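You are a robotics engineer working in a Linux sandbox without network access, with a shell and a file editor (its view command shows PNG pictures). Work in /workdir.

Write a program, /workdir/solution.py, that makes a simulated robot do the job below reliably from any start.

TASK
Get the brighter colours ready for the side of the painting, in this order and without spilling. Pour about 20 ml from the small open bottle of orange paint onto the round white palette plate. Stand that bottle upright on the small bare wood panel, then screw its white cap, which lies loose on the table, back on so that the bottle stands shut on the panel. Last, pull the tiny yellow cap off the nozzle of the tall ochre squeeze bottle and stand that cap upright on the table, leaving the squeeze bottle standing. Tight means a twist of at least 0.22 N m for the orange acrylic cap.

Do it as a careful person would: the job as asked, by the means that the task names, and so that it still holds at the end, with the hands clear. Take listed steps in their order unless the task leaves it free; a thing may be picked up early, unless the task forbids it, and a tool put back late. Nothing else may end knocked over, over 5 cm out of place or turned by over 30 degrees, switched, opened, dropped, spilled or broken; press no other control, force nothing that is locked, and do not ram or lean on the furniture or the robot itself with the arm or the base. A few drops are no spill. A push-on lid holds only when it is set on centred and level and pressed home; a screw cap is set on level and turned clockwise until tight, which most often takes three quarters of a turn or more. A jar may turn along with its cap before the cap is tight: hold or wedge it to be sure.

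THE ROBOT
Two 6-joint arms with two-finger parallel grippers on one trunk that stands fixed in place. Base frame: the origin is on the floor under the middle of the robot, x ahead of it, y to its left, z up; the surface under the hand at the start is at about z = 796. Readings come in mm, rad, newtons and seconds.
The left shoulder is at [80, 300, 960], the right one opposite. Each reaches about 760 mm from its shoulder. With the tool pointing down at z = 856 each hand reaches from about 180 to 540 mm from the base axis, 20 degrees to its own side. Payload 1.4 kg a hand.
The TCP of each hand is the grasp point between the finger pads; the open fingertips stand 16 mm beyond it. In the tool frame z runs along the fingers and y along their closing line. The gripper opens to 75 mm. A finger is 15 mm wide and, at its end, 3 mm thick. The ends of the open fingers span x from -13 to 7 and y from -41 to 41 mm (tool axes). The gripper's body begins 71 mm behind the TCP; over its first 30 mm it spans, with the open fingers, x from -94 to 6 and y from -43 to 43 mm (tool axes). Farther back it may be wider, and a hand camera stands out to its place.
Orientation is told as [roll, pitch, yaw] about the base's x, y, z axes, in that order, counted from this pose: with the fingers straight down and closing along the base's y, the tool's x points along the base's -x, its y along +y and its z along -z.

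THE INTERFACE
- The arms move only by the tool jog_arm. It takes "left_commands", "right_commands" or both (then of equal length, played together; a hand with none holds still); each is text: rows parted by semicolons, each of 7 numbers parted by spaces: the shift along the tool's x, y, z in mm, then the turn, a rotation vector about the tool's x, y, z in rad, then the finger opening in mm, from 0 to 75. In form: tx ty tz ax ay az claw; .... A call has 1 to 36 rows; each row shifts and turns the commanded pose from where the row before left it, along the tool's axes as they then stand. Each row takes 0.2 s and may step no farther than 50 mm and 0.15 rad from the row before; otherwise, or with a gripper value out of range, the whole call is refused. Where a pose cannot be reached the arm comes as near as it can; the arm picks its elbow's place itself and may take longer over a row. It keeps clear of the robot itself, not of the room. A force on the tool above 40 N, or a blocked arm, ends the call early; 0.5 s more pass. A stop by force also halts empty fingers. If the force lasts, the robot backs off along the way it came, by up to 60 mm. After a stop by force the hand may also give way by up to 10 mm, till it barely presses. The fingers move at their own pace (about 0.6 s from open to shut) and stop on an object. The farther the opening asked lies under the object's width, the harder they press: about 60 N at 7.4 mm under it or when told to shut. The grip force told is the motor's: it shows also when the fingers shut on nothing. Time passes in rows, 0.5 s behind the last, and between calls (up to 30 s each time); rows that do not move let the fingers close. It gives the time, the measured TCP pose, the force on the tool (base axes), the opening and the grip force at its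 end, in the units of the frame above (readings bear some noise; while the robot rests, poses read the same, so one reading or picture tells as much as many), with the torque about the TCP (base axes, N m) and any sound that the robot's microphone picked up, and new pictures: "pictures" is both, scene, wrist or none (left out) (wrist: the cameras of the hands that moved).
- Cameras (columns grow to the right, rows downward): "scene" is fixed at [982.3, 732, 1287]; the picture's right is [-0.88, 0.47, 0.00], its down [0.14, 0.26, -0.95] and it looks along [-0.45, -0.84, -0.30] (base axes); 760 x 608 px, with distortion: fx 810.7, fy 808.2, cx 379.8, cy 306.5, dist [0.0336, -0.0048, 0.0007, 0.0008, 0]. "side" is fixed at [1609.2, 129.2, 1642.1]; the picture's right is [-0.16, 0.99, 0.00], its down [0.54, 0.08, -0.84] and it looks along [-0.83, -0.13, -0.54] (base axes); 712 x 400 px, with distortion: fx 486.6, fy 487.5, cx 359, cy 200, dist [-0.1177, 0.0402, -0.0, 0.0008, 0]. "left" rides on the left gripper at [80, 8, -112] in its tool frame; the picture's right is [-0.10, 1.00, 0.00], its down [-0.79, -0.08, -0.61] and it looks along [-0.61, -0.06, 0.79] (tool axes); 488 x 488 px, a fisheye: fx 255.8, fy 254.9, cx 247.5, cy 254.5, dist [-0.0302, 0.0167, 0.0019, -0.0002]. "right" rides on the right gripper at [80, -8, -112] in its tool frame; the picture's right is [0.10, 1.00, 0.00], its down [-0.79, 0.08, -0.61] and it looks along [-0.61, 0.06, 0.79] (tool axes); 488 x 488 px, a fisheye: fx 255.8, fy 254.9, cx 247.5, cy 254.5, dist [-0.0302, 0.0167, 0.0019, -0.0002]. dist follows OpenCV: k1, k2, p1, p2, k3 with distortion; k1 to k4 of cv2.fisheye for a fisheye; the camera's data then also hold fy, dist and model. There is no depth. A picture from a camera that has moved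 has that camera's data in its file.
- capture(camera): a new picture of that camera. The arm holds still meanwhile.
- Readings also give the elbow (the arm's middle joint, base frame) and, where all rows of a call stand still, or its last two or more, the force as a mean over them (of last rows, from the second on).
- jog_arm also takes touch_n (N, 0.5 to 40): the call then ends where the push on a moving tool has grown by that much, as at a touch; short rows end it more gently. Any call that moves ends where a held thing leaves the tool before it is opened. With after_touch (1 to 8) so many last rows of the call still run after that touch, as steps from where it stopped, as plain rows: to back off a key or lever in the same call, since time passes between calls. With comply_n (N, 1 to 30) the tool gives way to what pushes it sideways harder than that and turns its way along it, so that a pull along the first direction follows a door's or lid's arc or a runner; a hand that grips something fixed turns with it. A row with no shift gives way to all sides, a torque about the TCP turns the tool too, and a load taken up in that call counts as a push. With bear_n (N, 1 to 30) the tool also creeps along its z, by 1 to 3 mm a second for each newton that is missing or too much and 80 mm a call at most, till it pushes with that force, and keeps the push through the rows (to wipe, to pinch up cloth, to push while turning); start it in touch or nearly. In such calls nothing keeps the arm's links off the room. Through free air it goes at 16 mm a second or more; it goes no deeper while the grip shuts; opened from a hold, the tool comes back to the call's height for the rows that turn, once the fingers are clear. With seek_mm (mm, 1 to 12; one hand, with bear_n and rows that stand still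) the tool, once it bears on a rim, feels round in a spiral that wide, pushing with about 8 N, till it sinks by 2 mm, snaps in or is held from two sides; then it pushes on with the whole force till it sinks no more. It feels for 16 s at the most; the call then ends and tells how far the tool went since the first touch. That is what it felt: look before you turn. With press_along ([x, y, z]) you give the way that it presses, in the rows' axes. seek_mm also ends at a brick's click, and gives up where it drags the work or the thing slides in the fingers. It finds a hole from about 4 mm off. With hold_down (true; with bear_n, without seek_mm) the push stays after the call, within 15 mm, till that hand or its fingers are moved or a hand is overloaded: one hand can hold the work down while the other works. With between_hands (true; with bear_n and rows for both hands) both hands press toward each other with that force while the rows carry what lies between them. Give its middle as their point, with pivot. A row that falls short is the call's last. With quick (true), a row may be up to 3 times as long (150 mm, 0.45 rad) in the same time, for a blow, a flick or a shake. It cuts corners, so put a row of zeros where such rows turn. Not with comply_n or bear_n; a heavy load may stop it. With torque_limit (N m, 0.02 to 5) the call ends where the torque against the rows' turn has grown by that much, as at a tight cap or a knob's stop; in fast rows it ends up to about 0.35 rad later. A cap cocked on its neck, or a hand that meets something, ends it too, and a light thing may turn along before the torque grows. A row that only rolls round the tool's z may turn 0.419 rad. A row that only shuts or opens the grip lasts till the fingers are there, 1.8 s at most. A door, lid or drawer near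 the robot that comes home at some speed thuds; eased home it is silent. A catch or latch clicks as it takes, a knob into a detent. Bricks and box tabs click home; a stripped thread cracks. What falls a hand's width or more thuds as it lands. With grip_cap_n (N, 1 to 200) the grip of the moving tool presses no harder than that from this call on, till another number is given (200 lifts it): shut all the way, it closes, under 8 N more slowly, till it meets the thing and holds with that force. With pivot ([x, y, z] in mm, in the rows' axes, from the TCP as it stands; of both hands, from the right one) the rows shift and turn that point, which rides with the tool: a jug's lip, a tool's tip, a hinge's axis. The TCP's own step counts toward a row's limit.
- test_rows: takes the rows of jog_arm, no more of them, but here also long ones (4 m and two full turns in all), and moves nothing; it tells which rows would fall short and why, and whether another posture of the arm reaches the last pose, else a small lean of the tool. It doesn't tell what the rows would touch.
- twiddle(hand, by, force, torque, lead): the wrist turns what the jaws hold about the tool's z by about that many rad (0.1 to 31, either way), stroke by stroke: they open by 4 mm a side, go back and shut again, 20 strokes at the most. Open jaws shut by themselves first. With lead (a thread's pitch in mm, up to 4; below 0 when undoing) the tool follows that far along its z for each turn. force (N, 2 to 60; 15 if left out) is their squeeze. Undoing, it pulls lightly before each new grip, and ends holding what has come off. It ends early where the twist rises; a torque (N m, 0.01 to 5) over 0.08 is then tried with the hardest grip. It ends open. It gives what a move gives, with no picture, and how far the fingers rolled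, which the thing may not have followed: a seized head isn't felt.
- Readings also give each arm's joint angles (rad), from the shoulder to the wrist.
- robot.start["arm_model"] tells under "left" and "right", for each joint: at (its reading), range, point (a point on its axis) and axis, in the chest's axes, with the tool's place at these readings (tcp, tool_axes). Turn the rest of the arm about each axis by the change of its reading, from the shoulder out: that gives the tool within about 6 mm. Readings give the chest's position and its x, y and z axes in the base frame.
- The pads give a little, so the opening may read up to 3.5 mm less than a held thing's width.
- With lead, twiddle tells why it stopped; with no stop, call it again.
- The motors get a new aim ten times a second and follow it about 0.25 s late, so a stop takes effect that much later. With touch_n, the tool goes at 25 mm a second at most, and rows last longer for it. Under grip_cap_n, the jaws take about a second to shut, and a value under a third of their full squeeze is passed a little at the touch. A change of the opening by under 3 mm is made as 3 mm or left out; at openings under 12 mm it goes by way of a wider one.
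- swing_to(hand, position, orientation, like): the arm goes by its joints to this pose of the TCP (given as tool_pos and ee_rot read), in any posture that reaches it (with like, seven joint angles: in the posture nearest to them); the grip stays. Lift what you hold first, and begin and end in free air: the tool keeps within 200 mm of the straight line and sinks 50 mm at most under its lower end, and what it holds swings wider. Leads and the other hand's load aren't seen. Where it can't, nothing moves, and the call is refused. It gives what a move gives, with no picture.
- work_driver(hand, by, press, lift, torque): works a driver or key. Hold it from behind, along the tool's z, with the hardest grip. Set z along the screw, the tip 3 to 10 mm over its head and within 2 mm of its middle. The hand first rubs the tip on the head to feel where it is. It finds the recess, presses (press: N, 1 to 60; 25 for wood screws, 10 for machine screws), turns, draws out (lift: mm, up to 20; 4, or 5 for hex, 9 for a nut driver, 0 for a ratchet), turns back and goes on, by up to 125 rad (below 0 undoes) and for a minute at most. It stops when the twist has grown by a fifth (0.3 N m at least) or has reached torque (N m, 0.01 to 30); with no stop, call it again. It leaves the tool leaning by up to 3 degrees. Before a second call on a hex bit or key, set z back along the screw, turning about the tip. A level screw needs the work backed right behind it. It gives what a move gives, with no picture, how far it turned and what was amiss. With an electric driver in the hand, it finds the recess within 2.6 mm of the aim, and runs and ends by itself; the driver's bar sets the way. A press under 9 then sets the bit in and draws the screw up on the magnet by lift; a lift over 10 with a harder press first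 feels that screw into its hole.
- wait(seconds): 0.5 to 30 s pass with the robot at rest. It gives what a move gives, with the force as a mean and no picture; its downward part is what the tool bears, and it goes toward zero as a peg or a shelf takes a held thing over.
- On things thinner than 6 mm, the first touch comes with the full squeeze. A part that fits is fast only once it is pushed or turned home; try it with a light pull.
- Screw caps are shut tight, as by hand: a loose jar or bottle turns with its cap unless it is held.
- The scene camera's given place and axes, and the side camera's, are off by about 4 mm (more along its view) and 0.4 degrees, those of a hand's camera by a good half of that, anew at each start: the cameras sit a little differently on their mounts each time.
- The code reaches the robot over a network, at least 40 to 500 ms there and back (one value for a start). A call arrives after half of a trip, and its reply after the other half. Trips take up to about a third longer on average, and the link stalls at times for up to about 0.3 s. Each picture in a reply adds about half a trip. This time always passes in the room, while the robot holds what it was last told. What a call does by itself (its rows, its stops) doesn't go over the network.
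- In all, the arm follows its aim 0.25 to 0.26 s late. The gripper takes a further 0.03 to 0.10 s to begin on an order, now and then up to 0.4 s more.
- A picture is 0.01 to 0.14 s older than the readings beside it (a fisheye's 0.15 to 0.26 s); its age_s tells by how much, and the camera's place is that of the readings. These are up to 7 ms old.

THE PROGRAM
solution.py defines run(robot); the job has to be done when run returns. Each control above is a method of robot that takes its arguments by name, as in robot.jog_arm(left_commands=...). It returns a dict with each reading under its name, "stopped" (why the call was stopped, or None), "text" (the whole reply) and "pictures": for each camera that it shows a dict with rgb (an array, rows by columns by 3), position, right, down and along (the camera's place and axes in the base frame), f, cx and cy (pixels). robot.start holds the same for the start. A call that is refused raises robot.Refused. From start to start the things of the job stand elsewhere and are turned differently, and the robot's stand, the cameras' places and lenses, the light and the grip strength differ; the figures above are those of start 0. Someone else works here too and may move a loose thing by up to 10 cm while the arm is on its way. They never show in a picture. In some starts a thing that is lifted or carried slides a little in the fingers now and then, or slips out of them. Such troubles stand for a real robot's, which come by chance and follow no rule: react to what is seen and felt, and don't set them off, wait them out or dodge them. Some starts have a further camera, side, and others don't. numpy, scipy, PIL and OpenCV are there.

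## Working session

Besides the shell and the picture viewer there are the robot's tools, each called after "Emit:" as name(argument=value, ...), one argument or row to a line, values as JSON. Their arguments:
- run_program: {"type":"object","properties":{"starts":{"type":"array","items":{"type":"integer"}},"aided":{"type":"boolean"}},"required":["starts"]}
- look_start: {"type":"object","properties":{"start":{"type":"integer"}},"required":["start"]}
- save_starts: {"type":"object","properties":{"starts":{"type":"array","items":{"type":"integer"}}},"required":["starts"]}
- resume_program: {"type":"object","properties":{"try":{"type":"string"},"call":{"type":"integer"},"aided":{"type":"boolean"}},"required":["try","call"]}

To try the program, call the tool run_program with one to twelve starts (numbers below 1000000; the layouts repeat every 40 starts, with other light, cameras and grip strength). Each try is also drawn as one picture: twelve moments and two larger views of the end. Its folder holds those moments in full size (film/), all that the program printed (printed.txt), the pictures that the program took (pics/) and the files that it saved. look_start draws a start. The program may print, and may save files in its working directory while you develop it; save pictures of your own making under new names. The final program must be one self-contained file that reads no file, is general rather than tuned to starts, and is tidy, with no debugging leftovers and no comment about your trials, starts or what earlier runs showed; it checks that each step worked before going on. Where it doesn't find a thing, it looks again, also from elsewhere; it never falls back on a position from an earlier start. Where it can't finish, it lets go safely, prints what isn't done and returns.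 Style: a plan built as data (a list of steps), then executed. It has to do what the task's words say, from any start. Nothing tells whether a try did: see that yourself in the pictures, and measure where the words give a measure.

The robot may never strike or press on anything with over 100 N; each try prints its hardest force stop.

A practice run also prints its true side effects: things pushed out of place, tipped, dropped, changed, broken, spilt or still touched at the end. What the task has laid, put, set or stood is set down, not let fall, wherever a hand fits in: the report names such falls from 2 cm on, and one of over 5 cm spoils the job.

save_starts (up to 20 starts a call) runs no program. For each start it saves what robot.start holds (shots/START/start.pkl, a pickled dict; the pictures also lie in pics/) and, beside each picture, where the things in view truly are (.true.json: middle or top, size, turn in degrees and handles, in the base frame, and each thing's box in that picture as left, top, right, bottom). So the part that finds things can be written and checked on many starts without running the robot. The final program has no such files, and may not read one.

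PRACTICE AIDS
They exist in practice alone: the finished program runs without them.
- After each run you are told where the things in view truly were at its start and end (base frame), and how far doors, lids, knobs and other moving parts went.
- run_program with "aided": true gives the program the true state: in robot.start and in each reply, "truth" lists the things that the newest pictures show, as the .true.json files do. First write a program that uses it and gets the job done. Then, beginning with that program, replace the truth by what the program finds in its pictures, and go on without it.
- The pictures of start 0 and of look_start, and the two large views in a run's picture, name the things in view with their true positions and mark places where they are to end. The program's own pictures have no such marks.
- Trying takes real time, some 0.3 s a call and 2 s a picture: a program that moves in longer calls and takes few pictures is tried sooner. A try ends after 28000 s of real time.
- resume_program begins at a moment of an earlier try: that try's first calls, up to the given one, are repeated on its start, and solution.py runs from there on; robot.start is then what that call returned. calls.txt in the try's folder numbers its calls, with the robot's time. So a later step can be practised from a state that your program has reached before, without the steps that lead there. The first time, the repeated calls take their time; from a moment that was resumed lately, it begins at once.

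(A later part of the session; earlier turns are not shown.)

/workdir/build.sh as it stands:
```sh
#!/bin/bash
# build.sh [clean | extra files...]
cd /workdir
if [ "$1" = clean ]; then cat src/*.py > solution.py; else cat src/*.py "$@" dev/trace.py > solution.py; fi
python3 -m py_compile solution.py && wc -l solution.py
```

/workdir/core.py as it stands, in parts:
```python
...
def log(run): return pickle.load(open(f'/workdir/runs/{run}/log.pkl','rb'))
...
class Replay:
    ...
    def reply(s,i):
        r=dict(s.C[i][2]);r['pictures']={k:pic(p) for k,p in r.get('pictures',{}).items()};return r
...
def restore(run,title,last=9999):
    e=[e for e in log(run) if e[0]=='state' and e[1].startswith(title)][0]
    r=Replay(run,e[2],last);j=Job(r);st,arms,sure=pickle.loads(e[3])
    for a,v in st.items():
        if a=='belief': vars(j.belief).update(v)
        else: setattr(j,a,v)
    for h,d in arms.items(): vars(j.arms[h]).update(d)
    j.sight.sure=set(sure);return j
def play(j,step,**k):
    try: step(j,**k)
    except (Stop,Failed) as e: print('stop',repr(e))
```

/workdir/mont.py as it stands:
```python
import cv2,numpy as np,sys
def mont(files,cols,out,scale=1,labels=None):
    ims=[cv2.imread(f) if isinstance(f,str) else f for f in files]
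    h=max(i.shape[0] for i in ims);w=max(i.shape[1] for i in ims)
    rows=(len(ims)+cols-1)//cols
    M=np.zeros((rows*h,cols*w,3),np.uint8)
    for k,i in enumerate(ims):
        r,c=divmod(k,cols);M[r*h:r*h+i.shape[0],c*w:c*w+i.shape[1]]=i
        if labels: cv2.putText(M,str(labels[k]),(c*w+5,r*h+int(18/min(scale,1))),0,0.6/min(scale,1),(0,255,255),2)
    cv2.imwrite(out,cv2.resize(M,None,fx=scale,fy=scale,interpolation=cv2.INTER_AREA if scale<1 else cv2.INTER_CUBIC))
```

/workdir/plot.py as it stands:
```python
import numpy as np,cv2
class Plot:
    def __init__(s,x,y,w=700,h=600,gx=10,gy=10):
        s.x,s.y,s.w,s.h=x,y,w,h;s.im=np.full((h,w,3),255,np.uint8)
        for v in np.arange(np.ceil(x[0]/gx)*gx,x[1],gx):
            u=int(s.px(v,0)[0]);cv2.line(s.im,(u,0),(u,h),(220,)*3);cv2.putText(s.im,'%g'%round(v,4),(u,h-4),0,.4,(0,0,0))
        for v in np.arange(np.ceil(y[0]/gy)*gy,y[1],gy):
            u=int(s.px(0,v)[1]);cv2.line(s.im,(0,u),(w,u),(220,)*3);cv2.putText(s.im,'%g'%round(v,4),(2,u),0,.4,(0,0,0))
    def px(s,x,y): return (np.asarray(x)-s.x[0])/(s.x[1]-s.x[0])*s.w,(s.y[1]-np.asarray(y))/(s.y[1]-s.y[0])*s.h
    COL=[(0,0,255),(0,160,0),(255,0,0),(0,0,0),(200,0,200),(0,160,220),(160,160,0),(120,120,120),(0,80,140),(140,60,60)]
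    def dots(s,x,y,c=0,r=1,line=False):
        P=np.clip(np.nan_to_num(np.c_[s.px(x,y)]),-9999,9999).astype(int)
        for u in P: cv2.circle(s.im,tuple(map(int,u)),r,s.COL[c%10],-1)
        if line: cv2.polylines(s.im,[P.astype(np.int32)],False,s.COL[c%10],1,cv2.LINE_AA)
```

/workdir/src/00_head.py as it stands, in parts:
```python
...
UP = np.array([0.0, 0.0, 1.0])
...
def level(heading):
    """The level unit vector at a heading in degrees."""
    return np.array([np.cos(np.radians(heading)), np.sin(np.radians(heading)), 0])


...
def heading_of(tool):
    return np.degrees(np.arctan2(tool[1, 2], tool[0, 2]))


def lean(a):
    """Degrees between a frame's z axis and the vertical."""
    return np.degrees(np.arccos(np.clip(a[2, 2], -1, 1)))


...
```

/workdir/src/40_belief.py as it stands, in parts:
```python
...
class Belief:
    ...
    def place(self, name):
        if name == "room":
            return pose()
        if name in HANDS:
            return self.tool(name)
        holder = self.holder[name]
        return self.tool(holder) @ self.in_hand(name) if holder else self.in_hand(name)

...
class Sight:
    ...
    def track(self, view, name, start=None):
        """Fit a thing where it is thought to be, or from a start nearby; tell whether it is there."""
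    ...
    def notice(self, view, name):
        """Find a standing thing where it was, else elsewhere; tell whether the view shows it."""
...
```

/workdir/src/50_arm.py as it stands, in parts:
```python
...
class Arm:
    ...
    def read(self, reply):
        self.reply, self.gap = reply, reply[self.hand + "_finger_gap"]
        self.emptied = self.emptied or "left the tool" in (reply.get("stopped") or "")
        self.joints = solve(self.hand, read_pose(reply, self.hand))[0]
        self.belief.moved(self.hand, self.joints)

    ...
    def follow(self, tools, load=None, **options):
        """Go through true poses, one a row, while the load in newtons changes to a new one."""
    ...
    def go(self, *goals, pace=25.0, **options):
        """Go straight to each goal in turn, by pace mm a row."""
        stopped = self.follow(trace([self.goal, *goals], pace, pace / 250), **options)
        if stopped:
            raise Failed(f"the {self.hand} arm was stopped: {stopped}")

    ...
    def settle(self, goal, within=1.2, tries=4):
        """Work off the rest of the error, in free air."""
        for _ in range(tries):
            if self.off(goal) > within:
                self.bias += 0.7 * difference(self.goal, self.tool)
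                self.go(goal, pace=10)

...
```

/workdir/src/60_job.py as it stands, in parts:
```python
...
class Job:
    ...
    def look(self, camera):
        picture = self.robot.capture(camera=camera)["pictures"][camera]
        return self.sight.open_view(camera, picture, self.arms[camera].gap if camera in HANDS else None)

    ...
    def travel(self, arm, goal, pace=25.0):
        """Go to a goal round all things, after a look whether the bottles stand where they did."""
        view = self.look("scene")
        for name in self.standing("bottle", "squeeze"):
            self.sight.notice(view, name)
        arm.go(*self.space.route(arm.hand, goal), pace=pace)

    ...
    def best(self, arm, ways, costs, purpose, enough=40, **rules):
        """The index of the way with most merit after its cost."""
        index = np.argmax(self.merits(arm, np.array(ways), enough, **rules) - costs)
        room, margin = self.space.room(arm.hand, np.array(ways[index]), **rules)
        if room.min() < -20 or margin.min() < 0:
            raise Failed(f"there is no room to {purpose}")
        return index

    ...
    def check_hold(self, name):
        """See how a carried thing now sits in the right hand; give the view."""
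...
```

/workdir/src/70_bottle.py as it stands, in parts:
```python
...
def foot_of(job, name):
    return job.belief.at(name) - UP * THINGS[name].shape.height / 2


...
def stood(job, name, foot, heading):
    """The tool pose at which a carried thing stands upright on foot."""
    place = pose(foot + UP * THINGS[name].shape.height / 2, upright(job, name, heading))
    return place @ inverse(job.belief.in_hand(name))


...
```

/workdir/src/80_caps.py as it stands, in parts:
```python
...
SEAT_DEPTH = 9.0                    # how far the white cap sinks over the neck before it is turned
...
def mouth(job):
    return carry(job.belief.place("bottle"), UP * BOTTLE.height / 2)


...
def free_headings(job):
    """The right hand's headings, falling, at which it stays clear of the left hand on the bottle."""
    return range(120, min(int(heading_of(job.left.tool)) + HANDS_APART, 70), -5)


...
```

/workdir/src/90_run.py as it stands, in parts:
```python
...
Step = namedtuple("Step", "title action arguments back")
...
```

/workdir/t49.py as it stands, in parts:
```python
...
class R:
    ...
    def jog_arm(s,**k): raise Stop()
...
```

```bash
cd /workdir && cat core.py | head -80; for s in 243 247; do awk '/^== set the white/,/^-- err/' runs/025_start$s/trace.txt | cut -c1-230 | grep -v "room share" | head -50; echo; done
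```

```text
import glob,pickle,json,time,sys
for _f in sorted(glob.glob('/workdir/src/*.py')): exec(compile(open(_f).read(),_f,'exec'))
from mont import mont
from plot import Plot
np.set_printoptions(suppress=True,precision=2,linewidth=170)
def bgr(a): return np.ascontiguousarray(a[...,::-1])
def T0(s):
    T={}
    for f in glob.glob(f'/workdir/shots/{s}/pics/*.true.json'):
        for t in json.load(open(f))['things']: T[t['name']]=t
    return T
def shot(s): return pickle.load(open(f'/workdir/shots/{s}/start.pkl','rb'))
def draw(im,view,shape,place,col=(0,255,0),k=1,o=(0,0)):
    for u in view.pixel(shape.outline(place,view.eye)[0]): cv2.circle(im,tuple(np.round(((u-o)*k+(k-1)/2)*16).astype(int).tolist()),12,col,-1,cv2.LINE_AA,4)
def crop(view,c,half,k,fits=()):
    u=np.round(view.pixel(c)).astype(int)-half;im=cv2.warpAffine(bgr(view.rgb),np.array([[k,0,-u[0]*k+(k-1)/2],[0,k,-u[1]*k+(k-1)/2]],float),(int(2*half*k),)*2,flags=cv2.INTER_CUBIC)
    for i,(sh,pl) in enumerate(fits): draw(im,view,sh,pl,[(0,255,0),(255,0,255),(255,255,0)][i%3],k,u)
    return im
NAMES={'bottle':'orange acrylic bottle','squeeze':'yellow paint squeeze bottle','cap':'orange acrylic cap','panel':'bare wood panel','plate':'palette plate','roll':'paper towel roll'}
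def ideal(s):
    "a Job whose belief holds the truth"
    class R: start=shot(s)
    j=Job(R);t=T0(s)
    for n,k in THINGS.items():
        if n=='tip':continue
        c=np.array(t[NAMES[n]]['centre']) if n!='pail' else np.array(t['palette plate']['centre'])+([50,-196,40] if s!=24 else [-196,-50,40])
        j.belief.put(n,pose([c[0],c[1],k.floor+k.shape.height/2],rot(UP*np.radians(t[NAMES[n]]['yaw'] if n=='panel' else 0))),spread(3 if n not in('roll','pail') else 10,1));j.sight.sure.add(n)
    return j
def setarm(j,h,T,gap=None):
    a=j.arms[h];a.joints=solve(h,T)[0];j.belief.moved(h,a.joints)
    if gap:a.gap=gap
def log(run): return pickle.load(open(f'/workdir/runs/{run}/log.pkl','rb'))
def pic(p): return {**p,'rgb':cv2.imdecode(p['rgb'],1)}
def calls(run):
    "call number -> (name, kw, reply)"
    return [e[1:] for e in log(run) if e[0]=='call']
def img(C,n,cam): return bgr(pic(C[n][2]['pictures'][cam])['rgb'])
class Stop(BaseException):pass
class Replay:
    "returns the logged replies in order"
    class Refused(Exception):pass
    def __init__(s,run,n,last):
        s.C=calls(run);s.first=s.n=n;s.last=last;s.base=([e[2] for e in log(run) if e[0]=='state'] or [0])[0]
        s.start=s.reply(0)
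    def reply(s,i):
        r=dict(s.C[i][2]);r['pictures']={k:pic(p) for k,p in r.get('pictures',{}).items()};return r
    def __getattr__(s,k):
        def f(**kw):
            s.n+=1
            if s.n>s.last or s.n-s.base>=len(s.C) or s.C[s.n-s.base][0]!=k: raise Stop((s.n,k))
            return s.reply(s.n-s.base)
        return f
def restore(run,title,last=9999):
    e=[e for e in log(run) if e[0]=='state' and e[1].startswith(title)][0]
    r=Replay(run,e[2],last);j=Job(r);st,arms,sure=pickle.loads(e[3])
    for a,v in st.items():
        if a=='belief': vars(j.belief).update(v)
        else: setattr(j,a,v)
    for h,d in arms.items(): vars(j.arms[h]).update(d)
    j.sight.sure=set(sure);return j
def play(j,step,**k):
    try: step(j,**k)
    except (Stop,Failed) as e: print('stop',repr(e))
== set the white cap on the neck call 119
   fuse #120 scene bottle share 0.73 n 93 [-2.3 -0.1  0.6 -1.8 -0.2 -0. ] 
   fuse #120 scene squeeze share 0.92 n 133 [-4.1 -2.9 -2.  -0.5  0.3 -0.1] 
   route [[462.0, -293.0, 992.0], [440.0, -240.0, 993.0]]
 #121 r t 167.7 tcp [ 439.2 -240.6  990.9] cmd-q [ 0.4 -0.7  0.4 -0.5 -0.5  0.7] gap 28.5 F [4.4, -2.1, 0.7] M [0.07, 0.0, 0.02]   off [ 0.8  0.5  1.9 -0.2  0.1 -0.2]
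 #122 r t 169.0 tcp [ 438.5 -240.4  991. ] cmd-q [ 0.3  0.4 -0.7  0.1 -0.4  0.6] gap 28.5 F [-3.4, 0.0, -1.4] M [0.05, -0.07, 0.05]   off [ 1.5  0.3  1.8 -0.2 -0.3 -0.2]
   fuse #123 right cap share 1.00 n 53 [-1.9 -4.4  1.6 -0.6 -0.4  0. ] 
   fuse #123 right bottle share 0.97 n 121 [-1.4 -0.7  4.   1.3  0.  -0. ] 
 #124 r t 170.7 tcp [ 438.9 -240.3  975. ] cmd-q [ 0.4  0.8 -0.8  0.3  0.1  0.4] gap 28.5 F [-4.8, 0.7, -0.9] M [-0.1, 0.02, -0.02]   off [ 2.1  1.3  2.6 -0.1 -0.1  0.1]
   fuse #125 right cap share 0.98 n 52 [-1.2 -2.8  0.7 -0.3  0.6 -0. ] 
   fuse #125 right bottle share 0.97 n 119 [-0.9 -2.   1.4  1.6 -0.3 -0. ] 
 #126 r t 172.3 tcp [ 438.9 -240.   967. ] cmd-q [ 0.2  0.7 -0.3 -0.3  0.2  0.6] gap 28.5 F [-0.4, 0.0, 1.8] M [-0.06, 0.07, -0.02]   off [ 2.6  1.2  1.5  0.  -0.2 -0.1]
   fuse #127 right cap share 0.96 n 51 [ 0.2 -1.  -0.   0.4 -0.7  0. ] 
   fuse #127 right bottle share 0.84 n 103 [ 0.3 -2.6  1.1  1.8 -0.7 -0. ] 
 #128 r t 173.9 tcp [ 439.8 -239.4  965.5] cmd-q [ 0.   0.8 -0.7  0.4  0.1  0.4] gap 28.5 F [-0.2, -0.1, 1.1] M [-0.01, 0.01, 0.01]   off [ 1.5  0.7  2.2 -0.   0.1 -0. ]
 #129 r t 175.2 tcp [ 440.4 -239.1  966.4] cmd-q [ 0.2  0.9 -1.6  1.  -0.   0.4] gap 28.5 F [-4.0, 1.0, -2.1] M [-0.04, -0.01, 0.01]   off [ 0.9  0.4  1.3 -0.   0.   0. ]
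 #130 r t 176.6 tcp [ 440.9 -239.1  968.3] cmd-q [ 0.3  0.9 -1.4  0.7 -0.2  0.6] gap 28.5 F [-3.4, 1.4, -1.4] M [-0.03, -0.05, 0.04]   off [ 0.4  0.4 -0.5 -0.1  0.  -0.1]
 #131 r t 178.4 tcp [ 442.8 -237.3  960.4] cmd-q [ 0.2  0.9  1.5 -1.5 -0.7  0.2] gap 28.5 F [3.4, -1.7, 6.4] M [-0.09, 0.12, -0.01]   off [ -1.5  -1.3 -10.7  -0.7   0.3   0. ]
   fuse #132 right cap share 1.00 n 52 [-0.3 -1.8  0.9 -0.4 -0.  -0. ] 
 #133 r t 180.6 tcp [ 441.5 -239.   967.2] cmd-q [ 0.  -0.3 -0.3  0.4 -0.6  0.1] gap 28.5 F [3.9, 0.0, 0.6] M [0.03, 0.02, -0.01]   off [-0.6 -0.8  0.2 -0.6  0.2 -0.2]
 #134 r t 182.0 tcp [ 440.7 -240.3  966.6] cmd-q [ 0.3 -0.5 -0.3  0.2 -1.   0.7] gap 28.5 F [1.8, 1.6, -0.4] M [0.06, -0.01, -0.01]   off [ 0.2  0.5  0.8 -0.2 -0.1 -0.2]
 #135 r t 183.8 tcp [ 441.1 -238.6  960.4] cmd-q [ 0.4  1.2  1.  -1.1 -1.8  0.3] gap 28.5 F [2.9, -1.5, 6.8] M [-0.03, 0.07, 0.04]   off [ -0.2  -1.2 -11.   -1.3   0.7  -0.1]
   fuse #136 right cap share 0.98 n 52 [-0.2 -1.5  0.5 -0.3 -0.  -0. ] 
 #137 r t 186.0 tcp [ 441.7 -238.   972.2] cmd-q [ 0.6  0.3  0.3 -0.4 -0.6  1. ] gap 28.5 F [-1.0, -0.7, 1.0] M [-0.02, 0.01, 0.01]   off [-0.   1.3 -4.8 -0.3  0.7 -0.3]
 #138 r t 187.4 tcp [ 441.8 -237.4  963.6] cmd-q [ 0.5  0.4  0.1 -0.1 -0.5  0.7] gap 28.5 F [1.0, -0.9, 2.1] M [0.04, -0.01, -0.01]   off [-0.1  0.7  3.7  0.2 -0.5  0.2]
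 #139 r t 188.8 tcp [ 441.1 -236.1  963.8] cmd-q [ 0.3 -0.5 -0.4  0.2 -0.1  0.4] gap 28.5 F [2.3, -1.1, -0.2] M [-0.02, 0.01, 0.0]   off [ 0.6 -0.6  3.5  0.2 -0.5  0. ]
 #140 r t 190.2 tcp [ 440.9 -236.6  965.5] cmd-q [ 0.1 -0.6 -0.9  0.4  0.2  0.2] gap 28.5 F [-0.3, -0.9, -3.3] M [-0.02, -0.03, -0.04]   off [ 0.8 -0.1  1.9  0.2 -0.3 -0. ]
 #141 r t 191.5 tcp [ 442.1 -237.9  969. ] cmd-q [ 0.2 -0.3 -0.9  0.4  0.3  0.2] gap 28.5 F [1.0, 0.6, -1.6] M [-0.03, 0.01, -0.01]   off [-0.4  1.2 -1.7  0.2  0.4  0.1]
 #142 r t 193.3 tcp [ 442.4 -235.   960.7] cmd-q [ 0.3  1.3  0.7 -0.8 -1.2  0.4] gap 28.5 F [2.4, -1.2, 6.9] M [-0.01, 0.08, -0.02]   off [ -0.6  -1.7 -11.4  -1.3   1.3  -0.3]
   fuse #143 right cap share 1.00 n 53 [-0.3 -1.   0.2 -0.2 -0.1 -0. ] 
 #144 r t 195.5 tcp [ 440.1 -238.4  970.8] cmd-q [-0.1  0.2 -0.4  0.3 -0.8  0.4] gap 28.5 F [1.8, 0.2, 1.6] M [0.07, 0.05, -0.04]   off [ 0.5 -2.5 -3.4 -0.9  0.9 -0.5]
 #145 r t 196.8 tcp [ 440.6 -243.2  963.2] cmd-q [ 0.2  0.3 -0.9  0.4 -0.7  0.6] gap 28.5 F [-3.6, 1.3, -2.4] M [0.01, -0.03, 0.0]   off [ 0.   2.4  4.1  0.2 -0.6  0.4]
 #146 r t 198.2 tcp [ 440.7 -241.8  966.7] cmd-q [ 0.3 -0.4 -1.   0.5 -0.2  0.3] gap 28.5 F [2.1, 0.3, -0.8] M [-0.04, -0.02, 0.04]   off [-0.1  0.9  0.6  0.3 -0.2  0.2]
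 #147 r t 199.6 tcp [ 440.4 -241.6  967. ] cmd-q [ 0.3 -0.5 -0.8  0.2  0.2  0.2] gap 28.5 F [-0.5, -0.5, -2.5] M [-0.03, -0.04, 0.0]   off [ 0.2  0.7  0.3  0.3 -0.1 -0.1]
 #148 r t 201.4 tcp [ 442.2 -239.   961.1] cmd-q [ 0.4  1.4  0.8 -0.6 -1.4  0.1] gap 28.5 F [2.9, -2.6, 6.8] M [-0.04, 0.13, 0.02]   off [ -1.6  -1.9 -11.7  -1.3   1.3  -0.1]
   fuse #149 right cap share 1.00 n 53 [-0.3 -0.5 -0.   0.7  0.1  0. ] 
 #150 r t 203.6 tcp [ 441.9 -234.1  970. ] cmd-q [ 0.3  0.7 -0.5  0.4 -0.6  0.7] gap 28.5 F [0.8, -0.1, 1.4] M [0.03, 0.01, 0.04]   off [ 0.5 -0.8 -2.6 -0.3  0.8 -0.4]
 #151 r t 204.9 tcp [ 441.7 -234.4  965.2] cmd-q [ 0.2  0.7 -1.1  0.6 -0.5  0.3] gap 28.5 F [-3.6, 0.1, -2.0] M [0.06, -0.03, 0.03]   off [ 0.7 -0.5  2.3 -0.  -0.5  0.2]
 #152 r t 206.3 tcp [ 443.4 -235.9  968.5] cmd-q [ 0.3  0.1 -0.6  0.2 -0.5  0.4] gap 28.5 F [-1.1, 0.7, -1.0] M [0.02, 0.02, -0.01]   off [-1.   1.  -1.   0.1  0.1 -0.2]
 #153 r t 207.7 tcp [ 441.3 -235.1  964.9] cmd-q [ 0.4 -0.5 -0.2 -0.2 -0.5  0.7] gap 28.5 F [4.4, -1.1, 1.3] M [0.03, 0.03, -0.01]   off [ 1.1  0.2  2.5 -0.  -0.5 -0. ]
 #154 r t 209.1 tcp [ 442.6 -235.1  966.9] cmd-q [ 0.4 -0.2 -0.8  0.4 -0.5  0.6] gap 28.5 F [0.3, 0.7, -0.1] M [0.01, -0.01, 0.01]   off [-0.2  0.2  0.6  0.   0.3  0.1]
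 #155 r t 210.9 tcp [ 443.8 -234.4  960.8] cmd-q [ 0.6  1.2  1.1 -1.1 -1.4  0.3] gap 28.5 F [3.7, -2.0, 7.7] M [-0.07, 0.18, 0.0]   off [ -1.4  -0.5 -11.4  -1.    0.9   0.2]
   fuse #156 right cap share 1.00 n 52 [-0.2  0.1  0.4  0.4  0.1  0. ] 
 #157 r t 213.0 tcp [ 441.3 -238.   967.8] cmd-q [-0.  -0.  -0.3  0.1 -0.3  0.1] gap 28.5 F [-0.8, 1.4, 0.2] M [0.06, 0.0, -0.05]   off [ 0.5  0.1 -0.7 -0.2  0.3  0. ]
 #158 r t 214.8 tcp [ 442.1 -235.9  961. ] cmd-q [ 0.   1.8  0.6 -0.6 -1.2 -0.1] gap 28.5 F [2.8, -1.6, 7.8] M [-0.04, 0.06, 0.04]   off [ -0.4  -2.  -11.9  -1.1   1.4  -0. ]
   fuse #159 right cap share 1.00 n 53 [ 0.4 -0.4 -0.1  0.3  0.1  0. ] 
 #160 r t 217.2 tcp [ 439.6 -241.6  970.8] cmd-q [ 0.1  0.3 -0.2  0.3 -0.6  0.3] gap 28.5 F [0.7, 0.3, 1.0] M [0.03, 0.02, -0.03]   off [ 0.7 -0.5 -3.5 -0.7  0.8 -0.2]
 #161 r t 218.6 tcp [ 438.7 -243.1  962.8] cmd-q [ 0.3  0.7 -1.3  0.5 -0.6  0.6] gap 28.5 F [-4.6, 0.3, -1.4] M [0.05, 0.0, 0.0]   off [ 1.6  1.   4.4  0.2 -0.6 -0. ]
 #162 r t 219.9 tcp [ 440.4 -242.3  964.9] cmd-q [ 0.3 -0.2 -1.   0.4 -0.4  0.4] gap 28.5 F [1.4, -1.6, -1.4] M [0.04, -0.02, 0.03]   off [-0.1  0.2  2.3  0.1 -0.6  0.2]
 #163 r t 221.3 tcp [ 440.1 -242.3  966.4] cmd-q [ 0.3 -0.5 -0.8  0.2 -0.2  0.3] gap 28.5 F [-0.3, -0.6, -1.2] M [0.01, -0.02, -0.03]   off [ 0.2  0.2  0.8  0.2 -0.2 -0. ]

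== set the white cap on the neck call 100
   fuse #101 scene bottle share 0.71 n 91 [ 1.3  1.  -0.3  0.6  0.5  0. ] 
   fuse #101 scene squeeze share 1.00 n 146 [-3.3 -1.5 -2.6  0.3 -0.4  0. ] 
   route [[463.0, -239.0, 989.0], [441.0, -187.0, 990.0]]
 #102 r t 142.4 tcp [ 438.5 -184.4  987.9] cmd-q [-0.1 -0.4  0.1 -0.1 -0.2 -0.4] gap 28.7 F [5.1, 0.1, 1.2] M [0.04, 0.04, 0.01]   off [ 2.7 -2.1  2.2  0.6  0.2  0.2]
 #103 r t 143.8 tcp [ 440.8 -186.5  989.6] cmd-q [-0.3  0.6 -0.7  0.5  0.5 -0.6] gap 28.7 F [-5.7, 0.0, -1.5] M [-0.03, -0.04, -0.06]   off [ 0.4 -0.   0.6  0.2 -0.   0.2]
   fuse #104 right cap share 1.00 n 52 [-0.  -3.6  1.5  1.   0.7 -0. ] 
   fuse #104 right bottle share 0.95 n 119 [-1.  -5.2  4.4  1.5 -0.1  0. ] 
 #105 r t 145.4 tcp [ 439.3 -186.8  973.1] cmd-q [-0.5 -0.1  0.2 -0.4  0.9 -0.6] gap 28.7 F [4.2, 0.8, 1.8] M [-0.05, 0.08, -0.04]   off [ 1.7  0.3  1.5  0.8 -0.4  0.1]
   fuse #106 right cap share 1.00 n 50 [-0.2 -2.1  0.6  0.7  1.2 -0. ] 
   fuse #106 right bottle share 0.95 n 117 [-0.5 -4.2  3.5  1.9 -0.1  0. ] 
 #107 r t 147.0 tcp [ 440.5 -186.8  965.1] cmd-q [-0.4 -0.1  0.4 -0.3  0.7 -0.6] gap 28.7 F [1.7, 0.3, 1.6] M [-0.06, 0.03, -0.02]   off [ 0.8  0.4  0.5  0.5 -0.3  0.2]
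   fuse #108 right cap share 0.96 n 51 [-0.5 -0.6  0.1  1.2  0.3 -0. ] 
   fuse #108 right bottle share 0.88 n 108 [ 0.  -2.6  2.2  1.7 -0.3  0. ] 
 #109 r t 148.6 tcp [ 440.8 -188.   962.6] cmd-q [-0.1  0.4  0.  -0.2  0.4  0. ] gap 28.7 F [-2.6, 0.7, 0.4] M [-0.06, 0.04, -0.02]   off [ 1.   1.7  2.1  0.4 -0.2 -0.1]
 #110 r t 149.9 tcp [ 442.6 -186.2  964.4] cmd-q [-0.1  0.2 -0.2 -0.1  0.4  0. ] gap 28.7 F [-2.7, -0.3, -1.1] M [-0.07, 0.03, -0.01]   off [-0.9 -0.1  0.4 -0.1 -0.1  0.2]
 #111 r t 151.7 tcp [ 442.3 -185.3  958.3] cmd-q [ 0.2  0.8  1.9 -1.9 -0.8 -0.2] gap 28.7 F [3.5, 0.0, 8.2] M [-0.12, 0.14, -0.01]   off [ -0.6  -1.1 -11.6  -1.2   0.1   0.4]
   fuse #112 right cap share 0.98 n 50 [0.4 0.1 0.4 0.4 0.2 0. ] 
 #113 r t 153.9 tcp [ 443.1 -186.5  967.2] cmd-q [-0.2 -0.5  0.7 -0.1 -0.4 -0.5] gap 28.7 F [2.1, -0.4, 1.6] M [0.08, 0.04, -0.01]   off [-1.8 -1.4 -2.8 -0.6  0.2  0.2]
 #114 r t 155.3 tcp [ 440.9 -188.5  963.1] cmd-q [ 0.  -0.6  0.4 -0.2 -0.5 -0.1] gap 28.7 F [0.8, 1.0, 0.3] M [0.06, -0.01, -0.03]   off [ 0.4  0.5  1.3 -0.  -0.1 -0.1]
 #115 r t 156.6 tcp [ 440.9 -187.6  964.7] cmd-q [ 0.  -0.5  0.3 -0.3 -0.5  0.2] gap 28.7 F [-2.0, -0.3, -1.5] M [0.09, -0.06, 0.04]   off [ 0.4 -0.4 -0.3 -0.  -0.  -0.1]
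 #116 r t 158.4 tcp [ 441.8 -186.6  959. ] cmd-q [ 0.   1.3  1.7 -1.3 -0.8 -0.6] gap 28.7 F [3.6, -1.0, 8.0] M [-0.07, 0.12, 0.08]   off [ -0.5  -1.4 -12.6  -0.7   0.6   0.5]
   fuse #117 right cap share 0.98 n 52 [ 0.2 -0.2 -0.2  0.2 -0.5 -0. ] 
 #118 r t 160.6 tcp [ 441.9 -184.   970.1] cmd-q [ 0.1  0.2  1.2 -0.8 -0.3  0.2] gap 28.7 F [1.4, -1.2, 1.1] M [0.07, 0.02, -0.01]   off [-0.5 -0.9 -5.5 -0.2  0.4 -0.1]
 #119 r t 161.9 tcp [ 441.5 -184.6  962.2] cmd-q [ 0.2  0.1  1.1 -0.8 -0.5  0.3] gap 28.7 F [-1.4, 0.0, 0.2] M [0.07, -0.01, -0.01]   off [-0.1 -0.3  2.4 -0.  -0.5 -0.1]
 #120 r t 163.3 tcp [ 441.2 -184.5  961.1] cmd-q [ 0.  -0.9  0.7 -0.3 -0.3 -0.2] gap 28.7 F [2.4, -0.5, -0.9] M [0.03, -0.03, 0.04]   off [ 0.2 -0.5  3.5  0.2 -0.4  0.3]
 #121 r t 164.7 tcp [ 440.4 -185.   963.1] cmd-q [-0.1 -0.9  0.1 -0.1 -0.1 -0.6] gap 28.7 F [-0.5, 0.3, -2.3] M [0.06, -0.03, -0.03]   off [ 1.   0.1  1.5  0.2 -0.4  0. ]
 #122 r t 166.1 tcp [ 442.5 -184.9  966. ] cmd-q [-0.1 -0.8  0.2 -0.1  0.1 -0.6] gap 28.7 F [0.9, 1.1, -1.2] M [-0.02, 0.04, -0.01]   off [-1.1 -0.  -1.4  0.1  0.4 -0. ]
 #123 r t 167.8 tcp [ 442.9 -184.7  959.4] cmd-q [ 0.3  0.7  2.4 -2.1 -0.9 -0.2] gap 28.7 F [4.2, -1.7, 8.5] M [-0.17, 0.11, 0.04]   off [ -1.5  -0.3 -12.8  -1.    0.7   0. ]
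   fuse #124 right cap share 0.98 n 50 [-0.2  0.   0.   0.1 -0.1  0. ] 
 #125 r t 170.0 tcp [ 442.5 -187.2  966.7] cmd-q [-0.3 -0.6  0.9 -0.3 -0.6 -0.4] gap 28.7 F [2.0, 0.2, 2.4] M [0.05, 0.05, -0.03]   off [-1.3 -2.3 -2.1 -0.8  0.3 -0.2]
 #126 r t 171.4 tcp [ 441.8 -190.5  964.7] cmd-q [-0.2 -0.7  0.9 -0.3 -0.5 -0.5] gap 28.7 F [-3.1, 0.7, -1.0] M [0.08, -0.03, -0.03]   off [-0.6  1.  -0.2  0.3  0.   0.3]
 #127 r t 172.8 tcp [ 439.3 -190.3  961.6] cmd-q [-0.2 -0.7  0.3 -0.2 -0.1 -0.3] gap 28.7 F [-1.1, 0.0, -1.4] M [0.05, -0.02, -0.01]   off [ 1.8  0.8  2.9  0.3 -0.3 -0.2]
 #128 r t 174.1 tcp [ 441.6 -190.2  965.2] cmd-q [-0.1 -0.6 -0.1 -0.1  0.2 -0.4] gap 28.7 F [-1.6, 0.5, -2.0] M [-0.02, 0.0, -0.03]   off [-0.4  0.7 -0.6  0.2 -0.   0.3]
 #129 r t 175.5 tcp [ 442.3 -189.9  965.9] cmd-q [-0.1 -0.5  0.2 -0.1  0.3 -0.5] gap 28.7 F [-0.9, 1.1, -0.9] M [-0.08, 0.02, -0.04]   off [-1.1  0.4 -1.3  0.1  0.4 -0. ]
 #130 r t 177.3 tcp [ 442.4 -187.9  959.2] cmd-q [ 0.1  1.   2.  -1.5 -0.8 -0.5] gap 28.7 F [2.5, -1.0, 7.4] M [-0.06, 0.1, 0.03]   off [ -1.2  -1.6 -12.6  -1.1   0.8   0.1]
   fuse #131 right cap share 1.00 n 51 [ 0.   0.   0.1  0.3 -0.3  0. ] 
 #132 r t 179.4 tcp [ 442.  -181.4  967. ] cmd-q [ 0.   0.4  0.6 -0.1 -0.5 -0. ] gap 28.7 F [0.6, -0.7, 2.3] M [0.04, 0.05, 0.04]   off [-0.2 -2.2 -2.5 -0.6  0.3 -0.1]
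 #133 r t 180.8 tcp [ 440.7 -182.6  962.7] cmd-q [-0.1  0.2  0.5 -0.3 -0.5 -0. ] gap 28.7 F [-0.8, -1.2, 1.7] M [0.05, -0.02, 0.03]   off [ 1.1 -0.9  1.8  0.1 -0.4 -0.1]
 #134 r t 182.2 tcp [ 441.4 -184.4  962.6] cmd-q [-0.2 -0.4  0.5 -0.5 -0.2 -0.3] gap 28.7 F [-1.8, 0.8, -0.6] M [0.0, 0.01, -0.04]   off [ 0.4  0.9  1.9  0.3 -0.5  0.2]
 #135 r t 183.5 tcp [ 442.4 -184.3  962.6] cmd-q [-0.2 -0.9  0.4 -0.   0.2 -0.6] gap 28.7 F [4.3, 0.1, 0.8] M [-0.04, 0.01, -0.04]   off [-0.6  0.8  1.9  0.3 -0.   0.2]
 #136 r t 184.9 tcp [ 441.8 -183.2  962.7] cmd-q [-0.3 -1.  -0.1  0.4  0.6 -0.5] gap 28.7 F [0.3, -0.3, -1.3] M [-0.03, -0.02, 0.02]   off [-0.  -0.3  1.8  0.3  0.1 -0.3]
 #137 r t 186.7 tcp [ 442.6 -182.3  959.6] cmd-q [-0.1  1.1  1.8 -1.4 -0.1 -0.6] gap 28.7 F [3.1, -2.4, 9.5] M [-0.19, 0.13, -0.01]   off [ -0.8  -1.3 -13.1  -0.5   1.    0. ]
   fuse #138 right cap share 1.00 n 51 [-0.1  0.2  0.  -0.   0.1  0. ] 
 #139 r t 188.8 tcp [ 441.9 -185.2  969.9] cmd-q [-0.4 -0.1  0.8 -0.5 -0.1 -0.2] gap 28.7 F [0.7, 0.5, 1.1] M [0.0, 0.02, -0.05]   off [-0.4 -1.4 -5.5 -0.4  0.8 -0.4]
 #140 r t 190.2 tcp [ 441.2 -186.8  963.5] cmd-q [-0.3  0.6  0.5 -0.2 -0.4 -0.1] gap 28.7 F [-1.4, 0.5, 1.8] M [0.05, 0.0, 0.04]   off [ 0.3  0.2  1.  -0.  -0.2  0.2]
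 #141 r t 191.6 tcp [ 441.2 -186.8  962.5] cmd-q [-0.3  0.4 -0.   0.1 -0.2 -0.4] gap 28.7 F [-3.0, 1.2, -0.5] M [0.03, -0.06, -0.01]   off [ 0.3  0.2  2.   0.2 -0.2  0.1]
 #142 r t 193.0 tcp [ 441.9 -186.9  964. ] cmd-q [-0.4  0.1 -0.   0.   0.1 -0.6] gap 28.7 F [-4.7, 0.7, -1.8] M [0.0, -0.02, 0.03]   off [-0.4  0.3  0.5  0.2 -0.2  0. ]
 #143 r t 194.8 tcp [ 443.1 -185.7  959.6] cmd-q [-0.1  1.1  2.3 -1.8 -0.7 -0.5] gap 28.7 F [4.7, -1.3, 9.4] M [-0.17, 0.12, 0.02]   off [ -1.6  -0.9 -13.1  -0.8   0.6   0.2]
   fuse #144 right cap share 0.96 n 50 [ 0.2 -0.1 -0.1  0.  -0.3 -0. ] 
```

```bash
cd /workdir; python3 sm.py 024 | grep -o "^[a-z0-9]* \|seat[^|]*" | paste -sd' '; python3 sm.py 025 | grep -o "^[a-z0-9]* \|seat[^|]*" | paste -sd' '; grep -l seek_mm runs/*/calls.txt | head
```

```text
start202  seat7 taps0  start218  seat16 taps1  start220  seat29 taps5  start223  seat13 taps1  start224  seat14 taps1  start226  seat18 taps2  start228  seat8 taps0  start229  seat10 taps0  start231  seat8 taps0  start234  seat13 R:cap taps1  start235  seat10 taps0  start239  seat6 taps0 
start241  seat6 taps0  start242  seat6 taps0  start243  seat41 taps7  start246  seat9 taps0  start247  seat51 taps8  start252  seat7 taps0  start255  seat16 taps1  start264  seat16 taps1  start268  seat16 taps1  start276  seat10 taps0  start304  seat20 taps3 
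```

```bash
cd /workdir && cat > t55.py <<'E'
from core import *
import os
for d in sorted(glob.glob('/workdir/runs/02[45]_*/log.pkl')):
    run=d.split('/')[-2]
    try: j=restore(run,'set the white')
    except IndexError: continue
    out=[];ch=j.check_hold
    def hook(n):
        v=ch(n);h=heading_of(j.right.tool);o=foot_of(j,'cap')-mouth(j)
        if o[2]<3.2: out.append('(%.1f %.1f %.1f)'%(o@level(h),o@level(h+90),o[2]))
        return v
    j.check_hold=hook
    play(j,seat_cap);print(run[4:],'%.0f'%heading_of(j.right.tool),*out)
E
timeout 900 python3 t55.py
```

```text
start202 75 (0.1 -0.2 -9.7)
start218 75 (2.0 -1.3 -1.4) (-0.3 0.3 -10.2)
start220 75 (2.9 -1.5 -1.0) (0.1 -1.2 -0.8) (3.6 -1.6 -0.2) (-0.8 -1.5 -0.1) (6.6 -2.7 -0.3) (0.4 -0.2 -9.4)
start223 70 (2.0 -0.7 -0.7) (-0.8 -0.2 -9.6)
start224 45 (1.6 -0.2 0.5) (-0.6 0.7 -9.1)
start226 80 (2.8 -0.5 -1.8) (0.5 -1.1 -1.6) (3.5 -0.0 -10.5)
start228 75 (0.1 0.0 -11.2)
start229 70 (0.6 0.0 -9.3)
start231 71 (0.9 -0.2 -11.1)
start234 70 (4.6 -0.9 -0.3) (0.2 -0.3 -9.5)
start235 70 (0.1 0.2 -10.0)
start239 71 (0.4 -0.3 -10.4)
start241 75 (0.2 0.2 -10.3)
start242 75 (0.9 -0.3 -10.5)
start243 74 (1.5 -1.2 -1.9) (-0.2 -0.0 -1.8) (3.4 -0.3 -1.6) (-0.5 -1.1 -1.3) (4.2 -1.2 -1.3) (2.3 -0.3 -1.2) (-2.6 -2.3 -0.8) (5.8 -0.4 -9.7)
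start246 70 (-0.4 0.1 -9.9)
start247 85 (1.5 -0.8 -1.0) (0.0 -0.7 -0.5) (2.1 -1.4 -0.1) (-1.1 -1.3 -0.2) (4.5 -0.7 0.2) (1.1 -1.8 0.1) (-2.6 -1.1 -0.1) (5.7 -0.2 0.2) (0.5 -0.2 -8.9)
start252 80 (-0.7 -0.9 -10.5)
start255 70 (0.2 0.4 2.3) (2.2 -1.2 -0.5) (-1.9 -0.8 -9.6)
start264 75 (0.3 0.0 -0.3) (-2.0 -0.2 -8.8)
start268 80 (1.3 0.6 -2.2) (-1.0 -0.8 -10.8)
start276 50 (1.0 0.0 -9.4)
start304 46 (-1.3 1.1 1.3) (4.4 -1.4 0.0) (6.0 -2.9 -0.3) (6.7 -2.3 -0.7) (-2.9 -0.2 -9.6)
```

```bash
cd /workdir && ls runs | tr '\n' ' '; grep -l "seek" dev/*.py; grep -h -i "seek\|felt\|sank" runs/01[5-8]*/printed.txt | cut -c1-400 | head -20
```

```text
003_start32 004_start1 005_start1 006_start1 006_start12 006_start32 006_start7 007_start1 007_start12 007_start32 007_start7 008_start15 008_start2 008_start24 008_start25 008_start33 008_start38 008_start6 008_start9 009_start1 009_start6 010_start1 010_start12 010_start19 010_start6 011_start1 011_start12 011_start19 011_start6 012_start0 012_start24 012_start33 013_start3 013_start44 014_start44 014_start84 015_start3 015_start9 016_start16 016_start4 017_start4 018_start10 018_start11 018_start5 018_start8 019_start11 019_start13 019_start14 019_start17 019_start5 019_start8 020_start101 020_start104 020_start105 020_start116 020_start117 020_start120 020_start129 020_start132 021_start104 022_start104 022_start105 022_start110 022_start113 022_start116 022_start118 022_start142 022_start147 023_start104 023_start105 023_start110 023_start113 023_start118 023_start147 024_start202 024_start218 024_start220 024_start223 024_start224 024_start226 024_start228 024_start229 024_start231 024_start234 024_start235 024_start239 025_start241 025_start242 025_start243 025_start246 025_start247 025_start250 025_start252 025_start255 025_start264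 025_start268 025_start276 025_start304 
```

```bash
cd /workdir && cat resume.py; cat > dev/stir.py <<'E'

def seat_cap(job):
    def over_mouth(height, heading, off=0):
        return stood(job, "cap", mouth(job) + height * UP + off, heading)
    arm, headings = job.right, free_headings(job)
    ways = [[over_mouth(height, heading) for height in (30, -SEAT_DEPTH)] for heading in headings]
    heading = headings[job.best(arm, ways, -0.15 * np.array(headings), "set the cap on",
                                enough=20, ignore=("table", "bottle", "left"))]
    job.travel(arm, over_mouth(30, heading), pace=15)
    for height in (30, 15, 6):
        arm.go(over_mouth(height, heading), pace=10)
        job.sight.track(job.check_hold("cap"), "bottle")
    def st():
        o=foot_of(job,'cap')-mouth(job);return '(%.1f %.1f %.1f)'%(o@level(heading),o@level(heading+90),o[2])
    for a,b in [(3,0),(-3,0),(0,2.5),(0,-2.5),(4,2),(-4,-2),(-2,-2),(0,0)]:
        off=a*level(heading)+b*level(heading+90)
        arm.go(over_mouth(8, heading), over_mouth(5, heading, off), pace=5)
        arm.settle(over_mouth(5, heading, off), 1)
        arm.go(over_mouth(-8, heading, off), pace=4)
        o=[st()]
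        for r in (2.5,4.5,6.5,8.5):
            if foot_of(job,'cap')[2]-mouth(job)[2]<-4: break
            arm.follow([over_mouth(-8, heading, off+r*level(h)) for h in range(0,361,30)],rest=0)
            o.append(st())
        arm.go(over_mouth(-13, heading, off), pace=4)
        job.sight.track(job.check_hold("cap"), "bottle")
        print(a,b,*o,'end',st(),'lean %.1f'%lean(job.belief.place('cap')),job.left.reply['left_tool_pos'])
    arm.go(over_mouth(30, heading), pace=10)
PLAN=[Step("set the white cap on the neck", seat_cap, {}, 1)]
E
python3 resume.py 025_start247 "set the white" dev/stir.py
```

```text
"resume.py RUN title-prefix [extra files]: build a solution that resumes from a logged step"
import sys,pickle,base64,zlib,subprocess
run,title=sys.argv[1:3]
L=pickle.load(open(f'/workdir/runs/{run}/log.pkl','rb'))
e=[e for e in L if e[0]=='state' and e[1].startswith(title)][0]
subprocess.run(['./build.sh',*sys.argv[3:]],cwd='/workdir')
open('/workdir/solution.py','a').write(f'''
import base64 as _b64, zlib as _zl
_STATE=_pk.loads(_zl.decompress(_b64.b64decode({base64.b64encode(zlib.compress(e[3]))!r})))
_BASE[0]={e[2]}
def _init3(s,r):
    r.start.setdefault('pictures',{{}});_init2(s,r);st,arms,sure=_STATE
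    for a,v in st.items():
        if a=='belief': vars(s.belief).update(v)
        else: setattr(s,a,v)
    for h,d in arms.items(): vars(s.arms[h]).update(d)
    s.sight.sure=set(sure)
Job.__init__=_init3
_k=[i for i,p in enumerate(PLAN) if p[0].startswith({title!r})]
PLAN=PLAN[_k[0]:] if _k else PLAN[-1:]
''')
print('resume',run,'call',e[2])
1921 solution.py
resume 025_start247 call 100
```

Emit:
resume_program(
  try="025_start247",
  call=100,
)

```text
start 247: the program ran to its end; ended at 310 s after 90 calls; force stops 0; side effects: orange acrylic is still touched; orange acrylic/cap is still touched; picture: runs/027_start247/film.png
truly, at the start (base frame, mm): orange acrylic bottle middle [470.0, -20.0, 871.0], turned -90.0 degrees; palette plate middle [750.0, -152.0, 816.0], turned -90.0 degrees; bare wood panel middle [440.0, -185.0, 804.0], turned 0.0 degrees; yellow paint squeeze bottle middle [578.0, -268.0, 903.0], turned -1.0 degrees; orange acrylic cap middle [450.0, -310.0, 808.0], turned -90.0 degrees; green flat brush middle [402.0, 407.0, 810.0], turned 28.0 degrees; nozzle cap middle [578.0, -268.0, 1005.0], turned -1.0 degrees; taped painting middle [620.0, 208.0, 802.0], turned -92.0 degrees; paper towel roll middle [641.0, -363.0, 939.0], turned -90.0 degrees; roll's loose sheet middle [639.0, -398.0, 940.0], its own corners [[682.0, -357.0, 801.0], [586.0, -388.0, 800.0], [577.0, -379.0, 1076.0], [676.0, -346.0, 1078.0]], 7% lying open; black pencil middle [555.0, 538.0, 804.0], turned 4.0 degrees; red tube plug middle [496.0, 596.0, 810.0], turned 12.0 degrees; clear brush guard middle [567.0, 582.0, 806.0], turned 13.0 degrees; gesso jar lid middle [438.0, 638.0, 829.0], turned -90.0 degrees; gesso jar middle [438.0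, 638.0, 816.0], turned -90.0 degrees; brown pointed brush middle [573.0, 614.0, 808.0], turned -168.0 degrees
truly, at the end (base frame, mm): orange acrylic bottle middle [439.0, -183.0, 876.0], turned -101.0 degrees; palette plate middle [750.0, -152.0, 816.0], turned -90.0 degrees; bare wood panel middle [441.0, -185.0, 804.0], turned 0.0 degrees; yellow paint squeeze bottle middle [578.0, -268.0, 903.0], turned -1.0 degrees; orange acrylic cap middle [443.0, -183.0, 981.0], turned -60.0 degrees; nozzle cap middle [578.0, -268.0, 1005.0], turned -1.0 degrees; paper towel roll middle [641.0, -363.0, 939.0], turned -90.0 degrees; roll's loose sheet middle [639.0, -398.0, 940.0], its own corners [[682.0, -357.0, 801.0], [586.0, -388.0, 800.0], [577.0, -379.0, 1076.0], [676.0, -346.0, 1078.0]], 7% lying open; black flat brush middle [772.0, -401.0, 902.0], turned 87.0 degrees; water pail middle [800.0, -348.0, 856.0], turned -90.0 degrees; wide wash brush middle [795.0, -405.0, 901.0], turned 80.0 degrees; taped painting middle [620.0, 208.0, 802.0], turned -92.0 degrees
truly, parts that move: pail's wire loop turns from 0 (shut) to 85 (open) degrees: -0 at the start, -0 to -0 on the way, -0 at the end; teal spray bottle trigger turns from 0 (shut) to 18 (open) degrees: -0 at the start, -0 to -0 on the way, -0 at the end
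3 0 (3.6 0.5 -0.2) (5.2 -0.6 -0.3) (6.1 -2.9 0.1) (5.8 -3.9 0.0) (4.8 -6.2 -0.1) end (5.0 -6.3 -0.7) lean 2.3 [428.5, -178.4, 908.2]
-3 0 (-2.4 0.1 -1.1) (-0.4 -2.4 -1.0) (-0.3 -2.7 -1.0) (0.8 -1.4 -6.9) end (1.0 0.4 -10.3) lean 0.5 [428.5, -178.4, 908.2]
0 2.5 (1.4 2.6 -1.1) (1.5 1.7 -0.8) (2.6 0.3 -1.1) (1.1 -0.3 -7.5) end (1.6 0.4 -10.6) lean 0.2 [428.5, -178.4, 908.2]
0 -2.5 (0.9 -2.3 -0.8) (2.1 -3.1 -0.5) (3.9 -5.1 -0.5) (2.4 -6.3 -0.5) (1.2 -0.3 -7.5) end (1.9 -0.1 -10.2) lean 1.0 [428.5, -178.4, 908.2]
4 2 (4.4 2.4 -0.9) (4.7 2.2 -0.8) (4.4 1.5 -0.9) (7.2 -6.1 -0.4) (7.8 -5.4 -0.6) end (8.5 -6.1 -0.5) lean 2.1 [428.5, -178.4, 908.2]
-4 -2 (-3.9 -2.2 -1.0) (-1.7 -1.9 -0.6) (-1.8 -2.4 -0.9) (-0.0 -1.5 -6.6) end (0.9 0.1 -9.9) lean 0.8 [428.5, -178.4, 908.2]
-2 -2 (-2.4 -2.4 -0.8) (0.2 -3.7 -0.5) (0.4 -4.7 -0.7) (0.5 -6.6 -0.5) (0.1 -6.6 -0.7) end (0.2 -7.5 -0.8) lean 1.7 [428.5, -178.4, 908.2]
0 0 (1.0 -1.8 -1.1) (2.3 -2.5 -0.8) (2.7 -3.4 -1.0) (2.0 -1.5 -6.9) end (2.1 0.1 -10.5) lean 0.5 [428.5, -178.4, 908.2]
All done.
```

```bash
cd /workdir && cat > t56.py <<'E'
from core import *
for d in sorted(glob.glob('/workdir/runs/02[45]_*/log.pkl')):
    run=d.split('/')[-2];res=[]
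    S=[e for e in log(run) if e[0]=='state']
    ks=[i for i,e in enumerate(S) if e[1].startswith('set the white')]
    if not ks: continue
    a,b=S[ks[0]][2],S[ks[0]+1][2]
    for mode in (0,1):
        j=restore(run,'set the white');r=j.robot;k=0
        while r.n<b:
            name,kw,_=r.C[r.n+1]
            if name=='jog_arm': j.right.read(r.jog_arm())
            elif kw['camera']=='scene': j.sight.notice(j.look('scene'),'squeeze')
            else:
                v=j.check_hold('cap');k+=1
                if k<=3 or mode: j.sight.track(v,'bottle')
        h=heading_of(j.right.tool);o=foot_of(j,'cap')-mouth(j)
        res.append('(%.1f %.1f %.1f)'%(o@level(h),o@level(h+90),o[2]))
    print(run[4:],k-3,*res)
E
timeout 900 python3 t56.py
```

```text
start202 1 (0.1 -0.2 -9.7) (0.9 -0.1 -10.0)
start218 2 (-0.3 0.3 -10.2) (0.4 0.2 -10.2)
start220 6 (0.4 -0.2 -9.4) (2.3 0.3 -10.4)
start223 2 (-0.8 -0.2 -9.6) (0.3 -0.1 -10.4)
start224 2 (-0.6 0.7 -9.1) (-0.5 1.1 -8.4)
start226 3 (3.5 -0.0 -10.5) (3.5 0.1 -11.6)
start228 1 (0.1 0.0 -11.2) (1.3 0.1 -10.9)
start229 1 (0.6 0.0 -9.3) (0.8 -0.1 -10.4)
start231 1 (0.9 -0.2 -11.1) (1.4 -0.4 -11.0)
start234 2 (0.2 -0.3 -9.5) (0.6 0.1 -10.1)
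start235 1 (0.1 0.2 -10.0) (0.9 0.0 -10.1)
start239 1 (0.4 -0.3 -10.4) (0.9 -0.2 -10.5)
start241 1 (0.2 0.2 -10.3) (1.0 0.0 -10.8)
start242 1 (0.9 -0.3 -10.5) (1.6 -0.0 -10.3)
start243 8 (5.8 -0.4 -9.7) (4.9 0.5 -11.7)
start246 1 (-0.4 0.1 -9.9) (0.2 0.2 -9.9)
start247 9 (0.5 -0.2 -8.9) (1.6 -0.3 -10.5)
start252 1 (-0.7 -0.9 -10.5) (0.8 -0.3 -10.3)
start255 2 (-1.9 -0.8 -9.6) (-1.0 0.0 -9.6)
start264 2 (-2.0 -0.2 -8.8) (-1.0 0.0 -9.0)
start268 2 (-1.0 -0.8 -10.8) (0.8 -0.2 -10.4)
start276 1 (1.0 0.0 -9.4) (1.0 -0.3 -9.9)
start304 4 (-2.9 -0.2 -9.6) (-2.0 0.8 -8.5)
```

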